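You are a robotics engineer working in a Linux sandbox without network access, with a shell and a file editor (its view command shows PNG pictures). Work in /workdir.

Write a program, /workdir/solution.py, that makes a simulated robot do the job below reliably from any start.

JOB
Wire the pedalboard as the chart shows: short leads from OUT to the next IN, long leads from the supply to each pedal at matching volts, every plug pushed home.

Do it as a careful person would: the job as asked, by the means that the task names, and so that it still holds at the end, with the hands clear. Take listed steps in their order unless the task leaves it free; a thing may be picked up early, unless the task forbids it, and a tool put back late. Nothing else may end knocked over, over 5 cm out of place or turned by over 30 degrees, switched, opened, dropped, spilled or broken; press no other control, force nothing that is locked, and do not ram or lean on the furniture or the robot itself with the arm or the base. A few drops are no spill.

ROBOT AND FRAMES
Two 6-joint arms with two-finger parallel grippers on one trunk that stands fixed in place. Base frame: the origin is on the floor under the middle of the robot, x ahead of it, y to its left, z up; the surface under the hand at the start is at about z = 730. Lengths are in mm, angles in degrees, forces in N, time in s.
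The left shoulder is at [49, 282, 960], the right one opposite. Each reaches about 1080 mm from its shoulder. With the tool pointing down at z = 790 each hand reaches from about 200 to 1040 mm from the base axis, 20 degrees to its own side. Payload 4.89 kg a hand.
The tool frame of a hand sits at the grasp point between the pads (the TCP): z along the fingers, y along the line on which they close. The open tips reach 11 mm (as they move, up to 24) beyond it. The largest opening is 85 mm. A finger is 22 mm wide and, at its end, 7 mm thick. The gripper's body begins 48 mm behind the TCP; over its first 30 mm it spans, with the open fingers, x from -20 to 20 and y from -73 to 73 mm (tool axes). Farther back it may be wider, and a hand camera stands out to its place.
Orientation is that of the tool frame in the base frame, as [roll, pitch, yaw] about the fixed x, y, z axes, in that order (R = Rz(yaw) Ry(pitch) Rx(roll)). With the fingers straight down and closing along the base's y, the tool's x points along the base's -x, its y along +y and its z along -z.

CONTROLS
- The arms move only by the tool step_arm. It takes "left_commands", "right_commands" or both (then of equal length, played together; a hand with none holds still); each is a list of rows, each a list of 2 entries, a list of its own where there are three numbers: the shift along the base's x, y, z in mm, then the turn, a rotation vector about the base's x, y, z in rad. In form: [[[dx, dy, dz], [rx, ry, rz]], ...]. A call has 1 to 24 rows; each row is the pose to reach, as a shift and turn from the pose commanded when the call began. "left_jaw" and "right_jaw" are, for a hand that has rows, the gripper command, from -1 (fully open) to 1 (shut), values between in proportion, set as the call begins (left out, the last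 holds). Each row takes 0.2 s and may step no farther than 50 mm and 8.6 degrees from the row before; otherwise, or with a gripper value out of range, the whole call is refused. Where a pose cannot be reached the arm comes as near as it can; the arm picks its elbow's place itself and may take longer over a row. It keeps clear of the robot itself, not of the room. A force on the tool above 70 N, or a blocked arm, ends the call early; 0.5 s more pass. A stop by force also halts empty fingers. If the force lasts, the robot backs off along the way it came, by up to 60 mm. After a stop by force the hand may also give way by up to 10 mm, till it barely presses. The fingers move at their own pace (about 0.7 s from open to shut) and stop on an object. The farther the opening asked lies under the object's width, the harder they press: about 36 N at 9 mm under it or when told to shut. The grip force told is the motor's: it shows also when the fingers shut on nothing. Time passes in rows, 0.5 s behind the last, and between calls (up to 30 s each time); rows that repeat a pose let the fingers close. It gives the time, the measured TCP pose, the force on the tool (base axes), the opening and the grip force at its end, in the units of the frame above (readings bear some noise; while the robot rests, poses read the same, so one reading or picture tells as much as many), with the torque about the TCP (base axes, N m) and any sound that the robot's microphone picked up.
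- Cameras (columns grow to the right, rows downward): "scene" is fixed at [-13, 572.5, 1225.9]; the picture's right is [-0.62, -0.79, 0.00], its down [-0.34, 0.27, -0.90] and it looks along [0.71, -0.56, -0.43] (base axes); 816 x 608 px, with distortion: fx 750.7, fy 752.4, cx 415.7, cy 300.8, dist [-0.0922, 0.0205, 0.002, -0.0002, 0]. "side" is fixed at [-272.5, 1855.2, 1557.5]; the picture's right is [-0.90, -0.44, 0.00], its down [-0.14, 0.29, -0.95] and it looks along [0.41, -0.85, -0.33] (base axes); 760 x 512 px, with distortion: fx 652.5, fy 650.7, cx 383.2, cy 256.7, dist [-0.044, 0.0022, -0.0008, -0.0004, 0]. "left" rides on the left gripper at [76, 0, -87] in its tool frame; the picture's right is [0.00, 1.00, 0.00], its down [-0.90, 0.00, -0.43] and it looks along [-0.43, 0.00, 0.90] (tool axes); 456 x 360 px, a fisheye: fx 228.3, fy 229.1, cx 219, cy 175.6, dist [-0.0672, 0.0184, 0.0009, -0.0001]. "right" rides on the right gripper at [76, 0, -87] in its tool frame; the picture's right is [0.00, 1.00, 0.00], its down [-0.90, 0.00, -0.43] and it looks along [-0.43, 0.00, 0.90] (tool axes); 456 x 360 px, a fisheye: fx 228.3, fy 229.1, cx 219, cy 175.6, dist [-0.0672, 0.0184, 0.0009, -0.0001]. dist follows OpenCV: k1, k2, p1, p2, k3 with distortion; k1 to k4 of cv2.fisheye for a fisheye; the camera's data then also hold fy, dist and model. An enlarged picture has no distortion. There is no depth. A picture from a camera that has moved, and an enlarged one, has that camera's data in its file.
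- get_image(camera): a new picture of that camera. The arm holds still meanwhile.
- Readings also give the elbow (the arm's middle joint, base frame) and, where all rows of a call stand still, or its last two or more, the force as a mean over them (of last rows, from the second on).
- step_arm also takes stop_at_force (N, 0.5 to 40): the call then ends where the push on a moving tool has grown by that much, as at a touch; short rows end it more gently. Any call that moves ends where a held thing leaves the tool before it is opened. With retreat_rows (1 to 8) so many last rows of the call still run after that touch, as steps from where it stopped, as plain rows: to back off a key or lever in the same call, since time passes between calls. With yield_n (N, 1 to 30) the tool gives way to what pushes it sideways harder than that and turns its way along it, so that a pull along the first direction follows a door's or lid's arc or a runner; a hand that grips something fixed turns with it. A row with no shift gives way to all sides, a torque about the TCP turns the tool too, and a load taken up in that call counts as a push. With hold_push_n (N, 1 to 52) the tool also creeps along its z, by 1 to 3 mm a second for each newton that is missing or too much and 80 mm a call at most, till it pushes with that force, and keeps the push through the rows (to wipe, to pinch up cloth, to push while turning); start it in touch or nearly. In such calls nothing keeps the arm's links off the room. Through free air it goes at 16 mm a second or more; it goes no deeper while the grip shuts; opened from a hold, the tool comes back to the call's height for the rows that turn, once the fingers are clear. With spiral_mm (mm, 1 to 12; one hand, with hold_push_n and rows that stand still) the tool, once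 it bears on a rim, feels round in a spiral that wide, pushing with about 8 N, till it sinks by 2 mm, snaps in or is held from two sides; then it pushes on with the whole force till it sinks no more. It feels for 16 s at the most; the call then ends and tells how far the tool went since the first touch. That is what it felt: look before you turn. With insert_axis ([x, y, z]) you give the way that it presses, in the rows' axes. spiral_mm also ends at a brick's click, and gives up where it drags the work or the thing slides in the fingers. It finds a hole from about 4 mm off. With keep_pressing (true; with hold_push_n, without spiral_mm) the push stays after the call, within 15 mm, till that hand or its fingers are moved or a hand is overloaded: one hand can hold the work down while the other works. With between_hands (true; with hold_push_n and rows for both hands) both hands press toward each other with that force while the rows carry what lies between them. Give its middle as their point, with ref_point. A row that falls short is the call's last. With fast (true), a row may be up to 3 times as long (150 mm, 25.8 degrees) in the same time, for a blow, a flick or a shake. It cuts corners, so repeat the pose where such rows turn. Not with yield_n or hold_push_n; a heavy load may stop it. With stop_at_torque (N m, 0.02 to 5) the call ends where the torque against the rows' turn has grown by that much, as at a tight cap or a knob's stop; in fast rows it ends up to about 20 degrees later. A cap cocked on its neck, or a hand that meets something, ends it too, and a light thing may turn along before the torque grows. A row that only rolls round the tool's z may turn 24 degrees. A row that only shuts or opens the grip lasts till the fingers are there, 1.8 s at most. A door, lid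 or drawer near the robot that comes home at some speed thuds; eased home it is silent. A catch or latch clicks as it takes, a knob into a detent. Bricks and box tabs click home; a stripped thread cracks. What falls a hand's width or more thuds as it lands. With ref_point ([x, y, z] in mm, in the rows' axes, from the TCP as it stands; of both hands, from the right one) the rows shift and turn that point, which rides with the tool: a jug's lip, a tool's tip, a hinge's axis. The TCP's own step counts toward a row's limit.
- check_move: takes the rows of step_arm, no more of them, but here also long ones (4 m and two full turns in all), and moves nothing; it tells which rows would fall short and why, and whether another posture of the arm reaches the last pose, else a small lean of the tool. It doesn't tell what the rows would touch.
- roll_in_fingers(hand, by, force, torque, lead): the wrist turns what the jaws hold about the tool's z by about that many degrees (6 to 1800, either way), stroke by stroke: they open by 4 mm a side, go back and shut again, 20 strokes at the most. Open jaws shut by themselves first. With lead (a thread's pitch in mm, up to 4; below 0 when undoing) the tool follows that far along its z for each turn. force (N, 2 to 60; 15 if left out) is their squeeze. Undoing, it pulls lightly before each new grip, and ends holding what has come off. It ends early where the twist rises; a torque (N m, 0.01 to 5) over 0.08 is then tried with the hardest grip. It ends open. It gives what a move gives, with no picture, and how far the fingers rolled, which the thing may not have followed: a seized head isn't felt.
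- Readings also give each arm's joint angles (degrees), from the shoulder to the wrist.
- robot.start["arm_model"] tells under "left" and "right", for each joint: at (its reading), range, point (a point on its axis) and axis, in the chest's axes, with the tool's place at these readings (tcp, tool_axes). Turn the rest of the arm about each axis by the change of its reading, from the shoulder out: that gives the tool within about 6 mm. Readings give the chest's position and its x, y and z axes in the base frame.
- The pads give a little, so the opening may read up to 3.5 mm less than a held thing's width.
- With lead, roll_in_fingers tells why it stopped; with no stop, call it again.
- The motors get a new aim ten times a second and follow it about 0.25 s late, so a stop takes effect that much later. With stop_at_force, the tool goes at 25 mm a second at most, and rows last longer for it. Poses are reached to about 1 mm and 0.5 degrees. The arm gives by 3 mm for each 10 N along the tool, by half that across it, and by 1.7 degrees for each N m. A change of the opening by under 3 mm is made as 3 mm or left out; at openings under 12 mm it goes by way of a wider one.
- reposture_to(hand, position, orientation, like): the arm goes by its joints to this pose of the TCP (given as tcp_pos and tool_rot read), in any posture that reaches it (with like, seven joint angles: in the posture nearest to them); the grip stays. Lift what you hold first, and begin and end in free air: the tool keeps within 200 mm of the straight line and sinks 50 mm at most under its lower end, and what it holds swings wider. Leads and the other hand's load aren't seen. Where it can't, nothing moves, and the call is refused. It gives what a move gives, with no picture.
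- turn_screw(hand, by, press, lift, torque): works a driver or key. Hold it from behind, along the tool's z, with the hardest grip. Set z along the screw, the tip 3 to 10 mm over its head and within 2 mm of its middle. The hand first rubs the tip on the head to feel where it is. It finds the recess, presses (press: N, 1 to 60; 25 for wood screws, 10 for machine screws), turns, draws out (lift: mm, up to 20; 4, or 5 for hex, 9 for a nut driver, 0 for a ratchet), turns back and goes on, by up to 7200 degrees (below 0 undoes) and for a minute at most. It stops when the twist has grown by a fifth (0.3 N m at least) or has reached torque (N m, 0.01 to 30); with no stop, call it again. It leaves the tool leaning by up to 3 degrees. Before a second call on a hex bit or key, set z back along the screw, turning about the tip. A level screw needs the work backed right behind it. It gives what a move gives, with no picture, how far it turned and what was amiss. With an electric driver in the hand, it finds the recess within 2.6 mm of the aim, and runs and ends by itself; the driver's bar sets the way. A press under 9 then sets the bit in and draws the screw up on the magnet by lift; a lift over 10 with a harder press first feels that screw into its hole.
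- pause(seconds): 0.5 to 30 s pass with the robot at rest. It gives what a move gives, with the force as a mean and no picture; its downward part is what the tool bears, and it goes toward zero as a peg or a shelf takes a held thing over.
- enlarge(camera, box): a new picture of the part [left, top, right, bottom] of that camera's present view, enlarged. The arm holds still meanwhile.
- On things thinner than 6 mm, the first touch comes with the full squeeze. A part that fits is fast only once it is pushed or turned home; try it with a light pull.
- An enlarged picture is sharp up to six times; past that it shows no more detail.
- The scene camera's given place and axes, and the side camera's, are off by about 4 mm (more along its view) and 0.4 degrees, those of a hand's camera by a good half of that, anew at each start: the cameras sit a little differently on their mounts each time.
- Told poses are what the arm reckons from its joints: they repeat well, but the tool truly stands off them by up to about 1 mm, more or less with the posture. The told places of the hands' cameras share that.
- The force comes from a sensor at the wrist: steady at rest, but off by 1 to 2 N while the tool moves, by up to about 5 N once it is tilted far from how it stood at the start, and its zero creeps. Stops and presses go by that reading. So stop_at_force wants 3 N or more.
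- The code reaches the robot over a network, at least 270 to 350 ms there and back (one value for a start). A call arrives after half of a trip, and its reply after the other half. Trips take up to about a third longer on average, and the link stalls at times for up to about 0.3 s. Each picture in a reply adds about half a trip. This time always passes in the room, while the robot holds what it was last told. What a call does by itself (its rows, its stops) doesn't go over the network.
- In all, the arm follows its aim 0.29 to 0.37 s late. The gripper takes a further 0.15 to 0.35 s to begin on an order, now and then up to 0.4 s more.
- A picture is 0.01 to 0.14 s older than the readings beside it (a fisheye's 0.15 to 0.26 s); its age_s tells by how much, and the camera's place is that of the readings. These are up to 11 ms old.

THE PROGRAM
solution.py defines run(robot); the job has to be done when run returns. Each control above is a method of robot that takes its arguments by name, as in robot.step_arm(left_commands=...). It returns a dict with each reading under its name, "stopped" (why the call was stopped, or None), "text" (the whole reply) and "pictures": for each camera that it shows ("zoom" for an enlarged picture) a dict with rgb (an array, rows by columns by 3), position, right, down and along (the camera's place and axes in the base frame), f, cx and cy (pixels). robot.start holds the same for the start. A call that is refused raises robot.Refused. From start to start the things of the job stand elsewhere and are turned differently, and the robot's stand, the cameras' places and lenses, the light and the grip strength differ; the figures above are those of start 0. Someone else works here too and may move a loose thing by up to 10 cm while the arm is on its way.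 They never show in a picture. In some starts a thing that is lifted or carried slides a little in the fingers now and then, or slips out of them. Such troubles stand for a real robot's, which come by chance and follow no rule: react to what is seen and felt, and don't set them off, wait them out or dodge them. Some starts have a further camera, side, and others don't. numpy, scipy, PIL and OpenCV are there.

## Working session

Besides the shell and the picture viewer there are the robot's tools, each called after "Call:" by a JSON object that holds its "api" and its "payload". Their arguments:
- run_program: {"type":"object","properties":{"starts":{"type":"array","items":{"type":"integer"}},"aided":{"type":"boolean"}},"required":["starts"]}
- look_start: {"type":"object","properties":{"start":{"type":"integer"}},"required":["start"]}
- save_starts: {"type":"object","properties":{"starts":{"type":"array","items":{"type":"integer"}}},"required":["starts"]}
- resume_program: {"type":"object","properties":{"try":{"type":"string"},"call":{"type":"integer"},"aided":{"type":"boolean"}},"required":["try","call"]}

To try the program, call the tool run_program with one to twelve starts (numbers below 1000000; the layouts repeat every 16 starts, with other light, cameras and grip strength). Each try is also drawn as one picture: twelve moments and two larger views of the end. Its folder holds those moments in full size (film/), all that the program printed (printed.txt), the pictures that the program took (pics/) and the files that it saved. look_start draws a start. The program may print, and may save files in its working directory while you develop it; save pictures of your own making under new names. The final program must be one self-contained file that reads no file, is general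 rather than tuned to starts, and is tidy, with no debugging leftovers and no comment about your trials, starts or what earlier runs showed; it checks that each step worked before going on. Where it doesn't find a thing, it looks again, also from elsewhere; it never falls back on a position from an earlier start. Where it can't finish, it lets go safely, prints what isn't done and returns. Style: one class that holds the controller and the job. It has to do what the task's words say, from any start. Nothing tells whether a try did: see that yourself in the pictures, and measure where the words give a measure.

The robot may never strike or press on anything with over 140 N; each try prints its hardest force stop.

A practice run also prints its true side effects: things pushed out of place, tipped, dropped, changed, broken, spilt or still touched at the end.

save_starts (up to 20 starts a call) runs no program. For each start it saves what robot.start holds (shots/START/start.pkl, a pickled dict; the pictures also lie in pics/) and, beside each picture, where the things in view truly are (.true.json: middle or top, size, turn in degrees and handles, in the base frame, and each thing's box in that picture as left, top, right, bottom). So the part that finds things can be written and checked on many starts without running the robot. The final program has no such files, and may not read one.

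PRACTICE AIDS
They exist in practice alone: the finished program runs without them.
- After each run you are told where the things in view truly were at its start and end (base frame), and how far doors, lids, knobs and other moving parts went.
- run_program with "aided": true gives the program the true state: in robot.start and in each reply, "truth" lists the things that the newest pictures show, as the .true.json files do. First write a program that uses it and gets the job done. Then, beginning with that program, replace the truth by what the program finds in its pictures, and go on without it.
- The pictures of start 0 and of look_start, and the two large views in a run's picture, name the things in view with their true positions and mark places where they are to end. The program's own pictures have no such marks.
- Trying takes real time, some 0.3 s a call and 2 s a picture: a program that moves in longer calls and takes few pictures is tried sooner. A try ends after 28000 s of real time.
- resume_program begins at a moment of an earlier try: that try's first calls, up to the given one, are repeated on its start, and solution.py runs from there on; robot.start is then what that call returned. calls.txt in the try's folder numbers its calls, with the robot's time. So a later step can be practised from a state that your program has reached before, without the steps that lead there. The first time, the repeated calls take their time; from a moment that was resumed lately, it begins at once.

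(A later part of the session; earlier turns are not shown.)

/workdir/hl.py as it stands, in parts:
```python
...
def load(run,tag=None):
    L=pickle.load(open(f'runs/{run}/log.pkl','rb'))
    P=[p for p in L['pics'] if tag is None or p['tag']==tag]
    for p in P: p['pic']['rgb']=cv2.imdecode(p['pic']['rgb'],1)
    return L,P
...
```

View /workdir/v/pres.png

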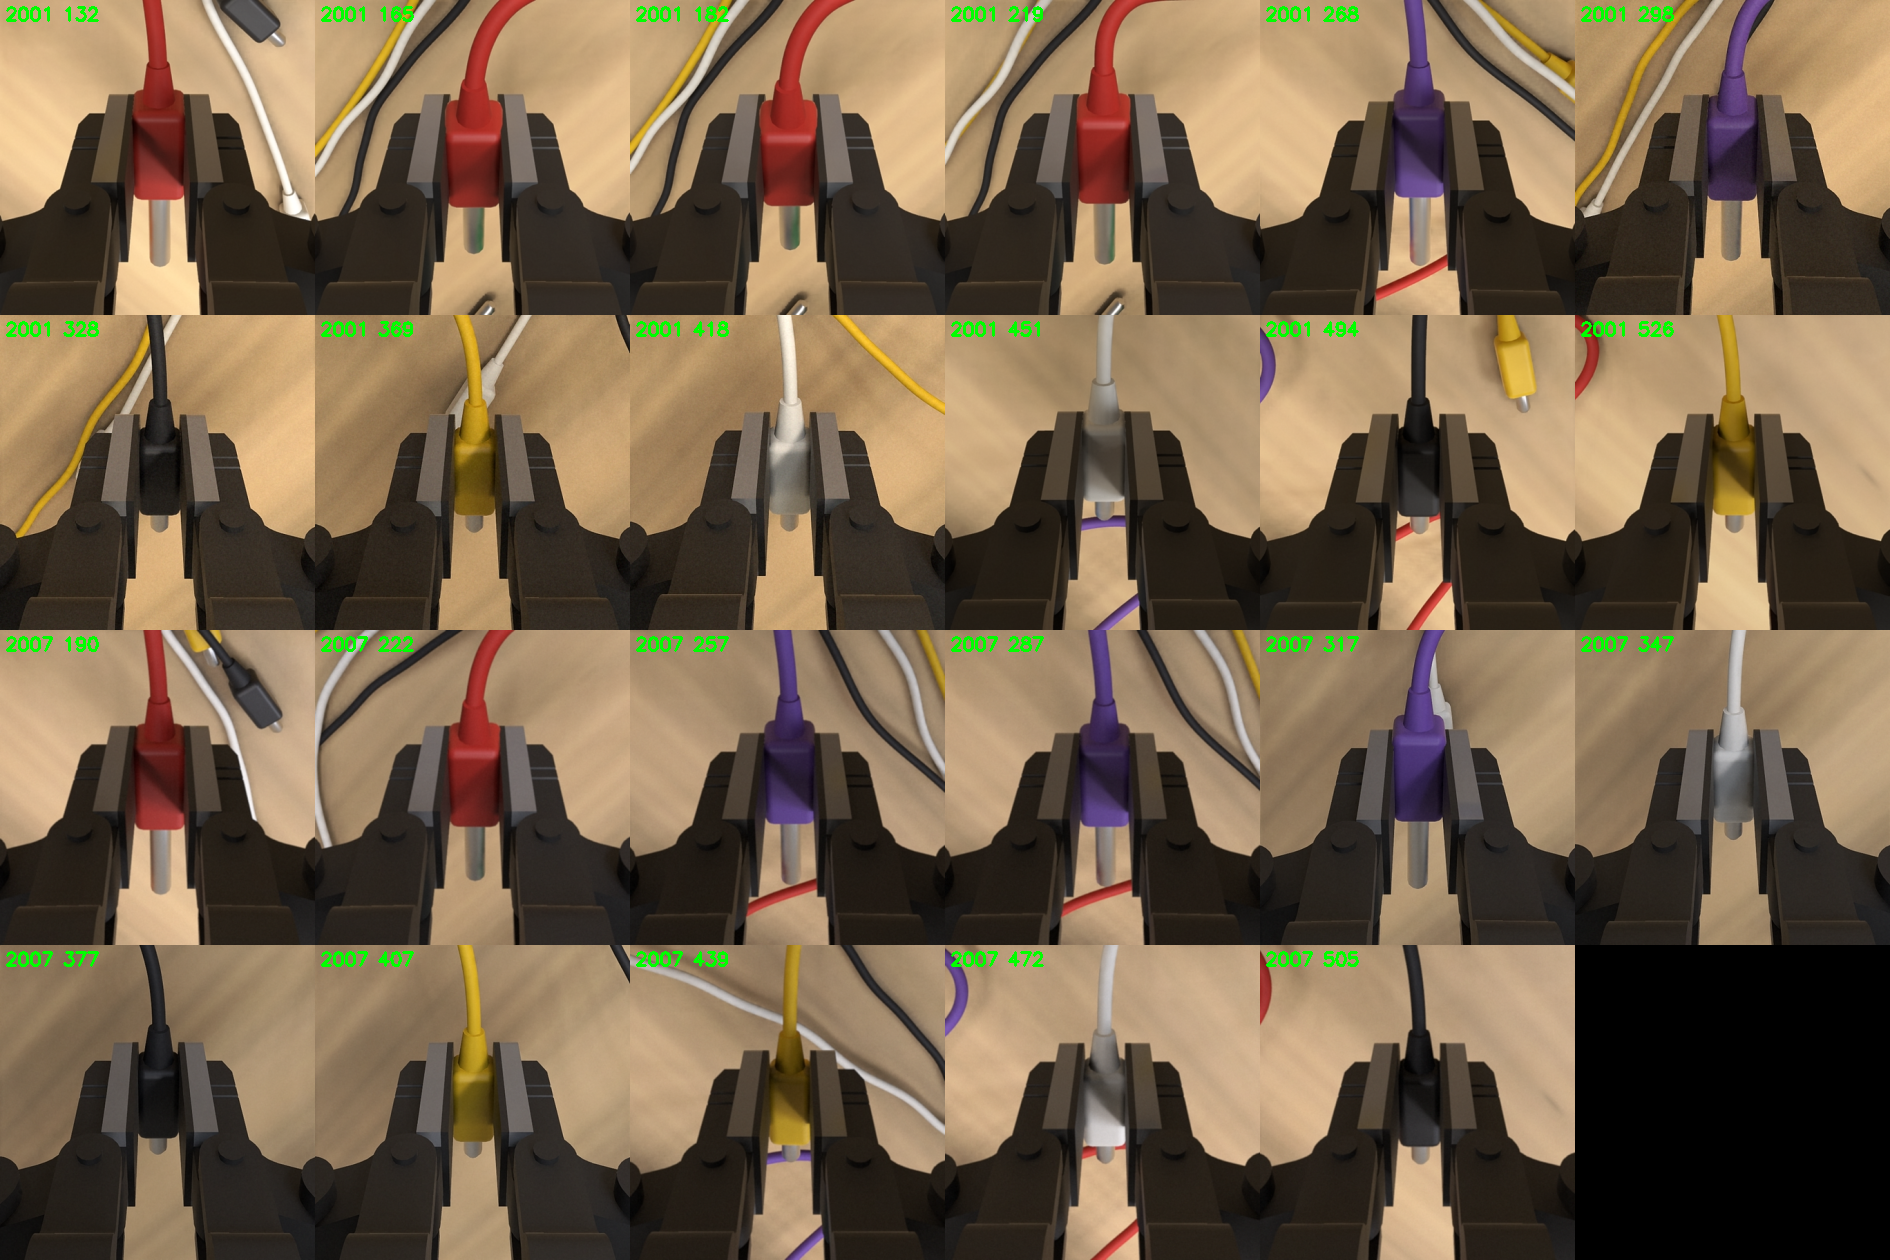

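```bash
cd /workdir && for s in "2007 255 292" "2001 163 224"; do set -- $s; echo "start $1"; python3 - $1 $2 $3 <<'E'
import sys,glob,json
s,a,b=map(int,sys.argv[1:])
for f in sorted(glob.glob(f'runs/023_start{s}/pics/*_zoom.json')):
    n=int(f.split('/')[-1].split('_')[0])
    if a<=n<=b: print(n,round(json.load(open(f))['position'][2]),end=' | ')
print()
E
done; cmp solution.py runs/024_start2012/solution.py && cmp solution.py runs/023_start2000/solution.py && cmp solution.py sol.py && echo identical; grep -n -i "truth\|aided\|debug\|trial\|start [0-9]\|open(" solution.py; awk 'length>120' solution.py | wc -l
```

```text
start 2007
257 905 | 259 905 | 261 906 | 267 1088 | 268 1088 | 269 1086 | 270 1086 | 275 935 | 287 906 | 289 907 | 291 905 | 
start 2001
165 905 | 167 906 | 170 906 | 182 905 | 184 906 | 186 905 | 203 1088 | 204 1088 | 205 1088 | 206 1088 | 210 936 | 219 906 | 221 906 | 223 906 | 
identical
0
```

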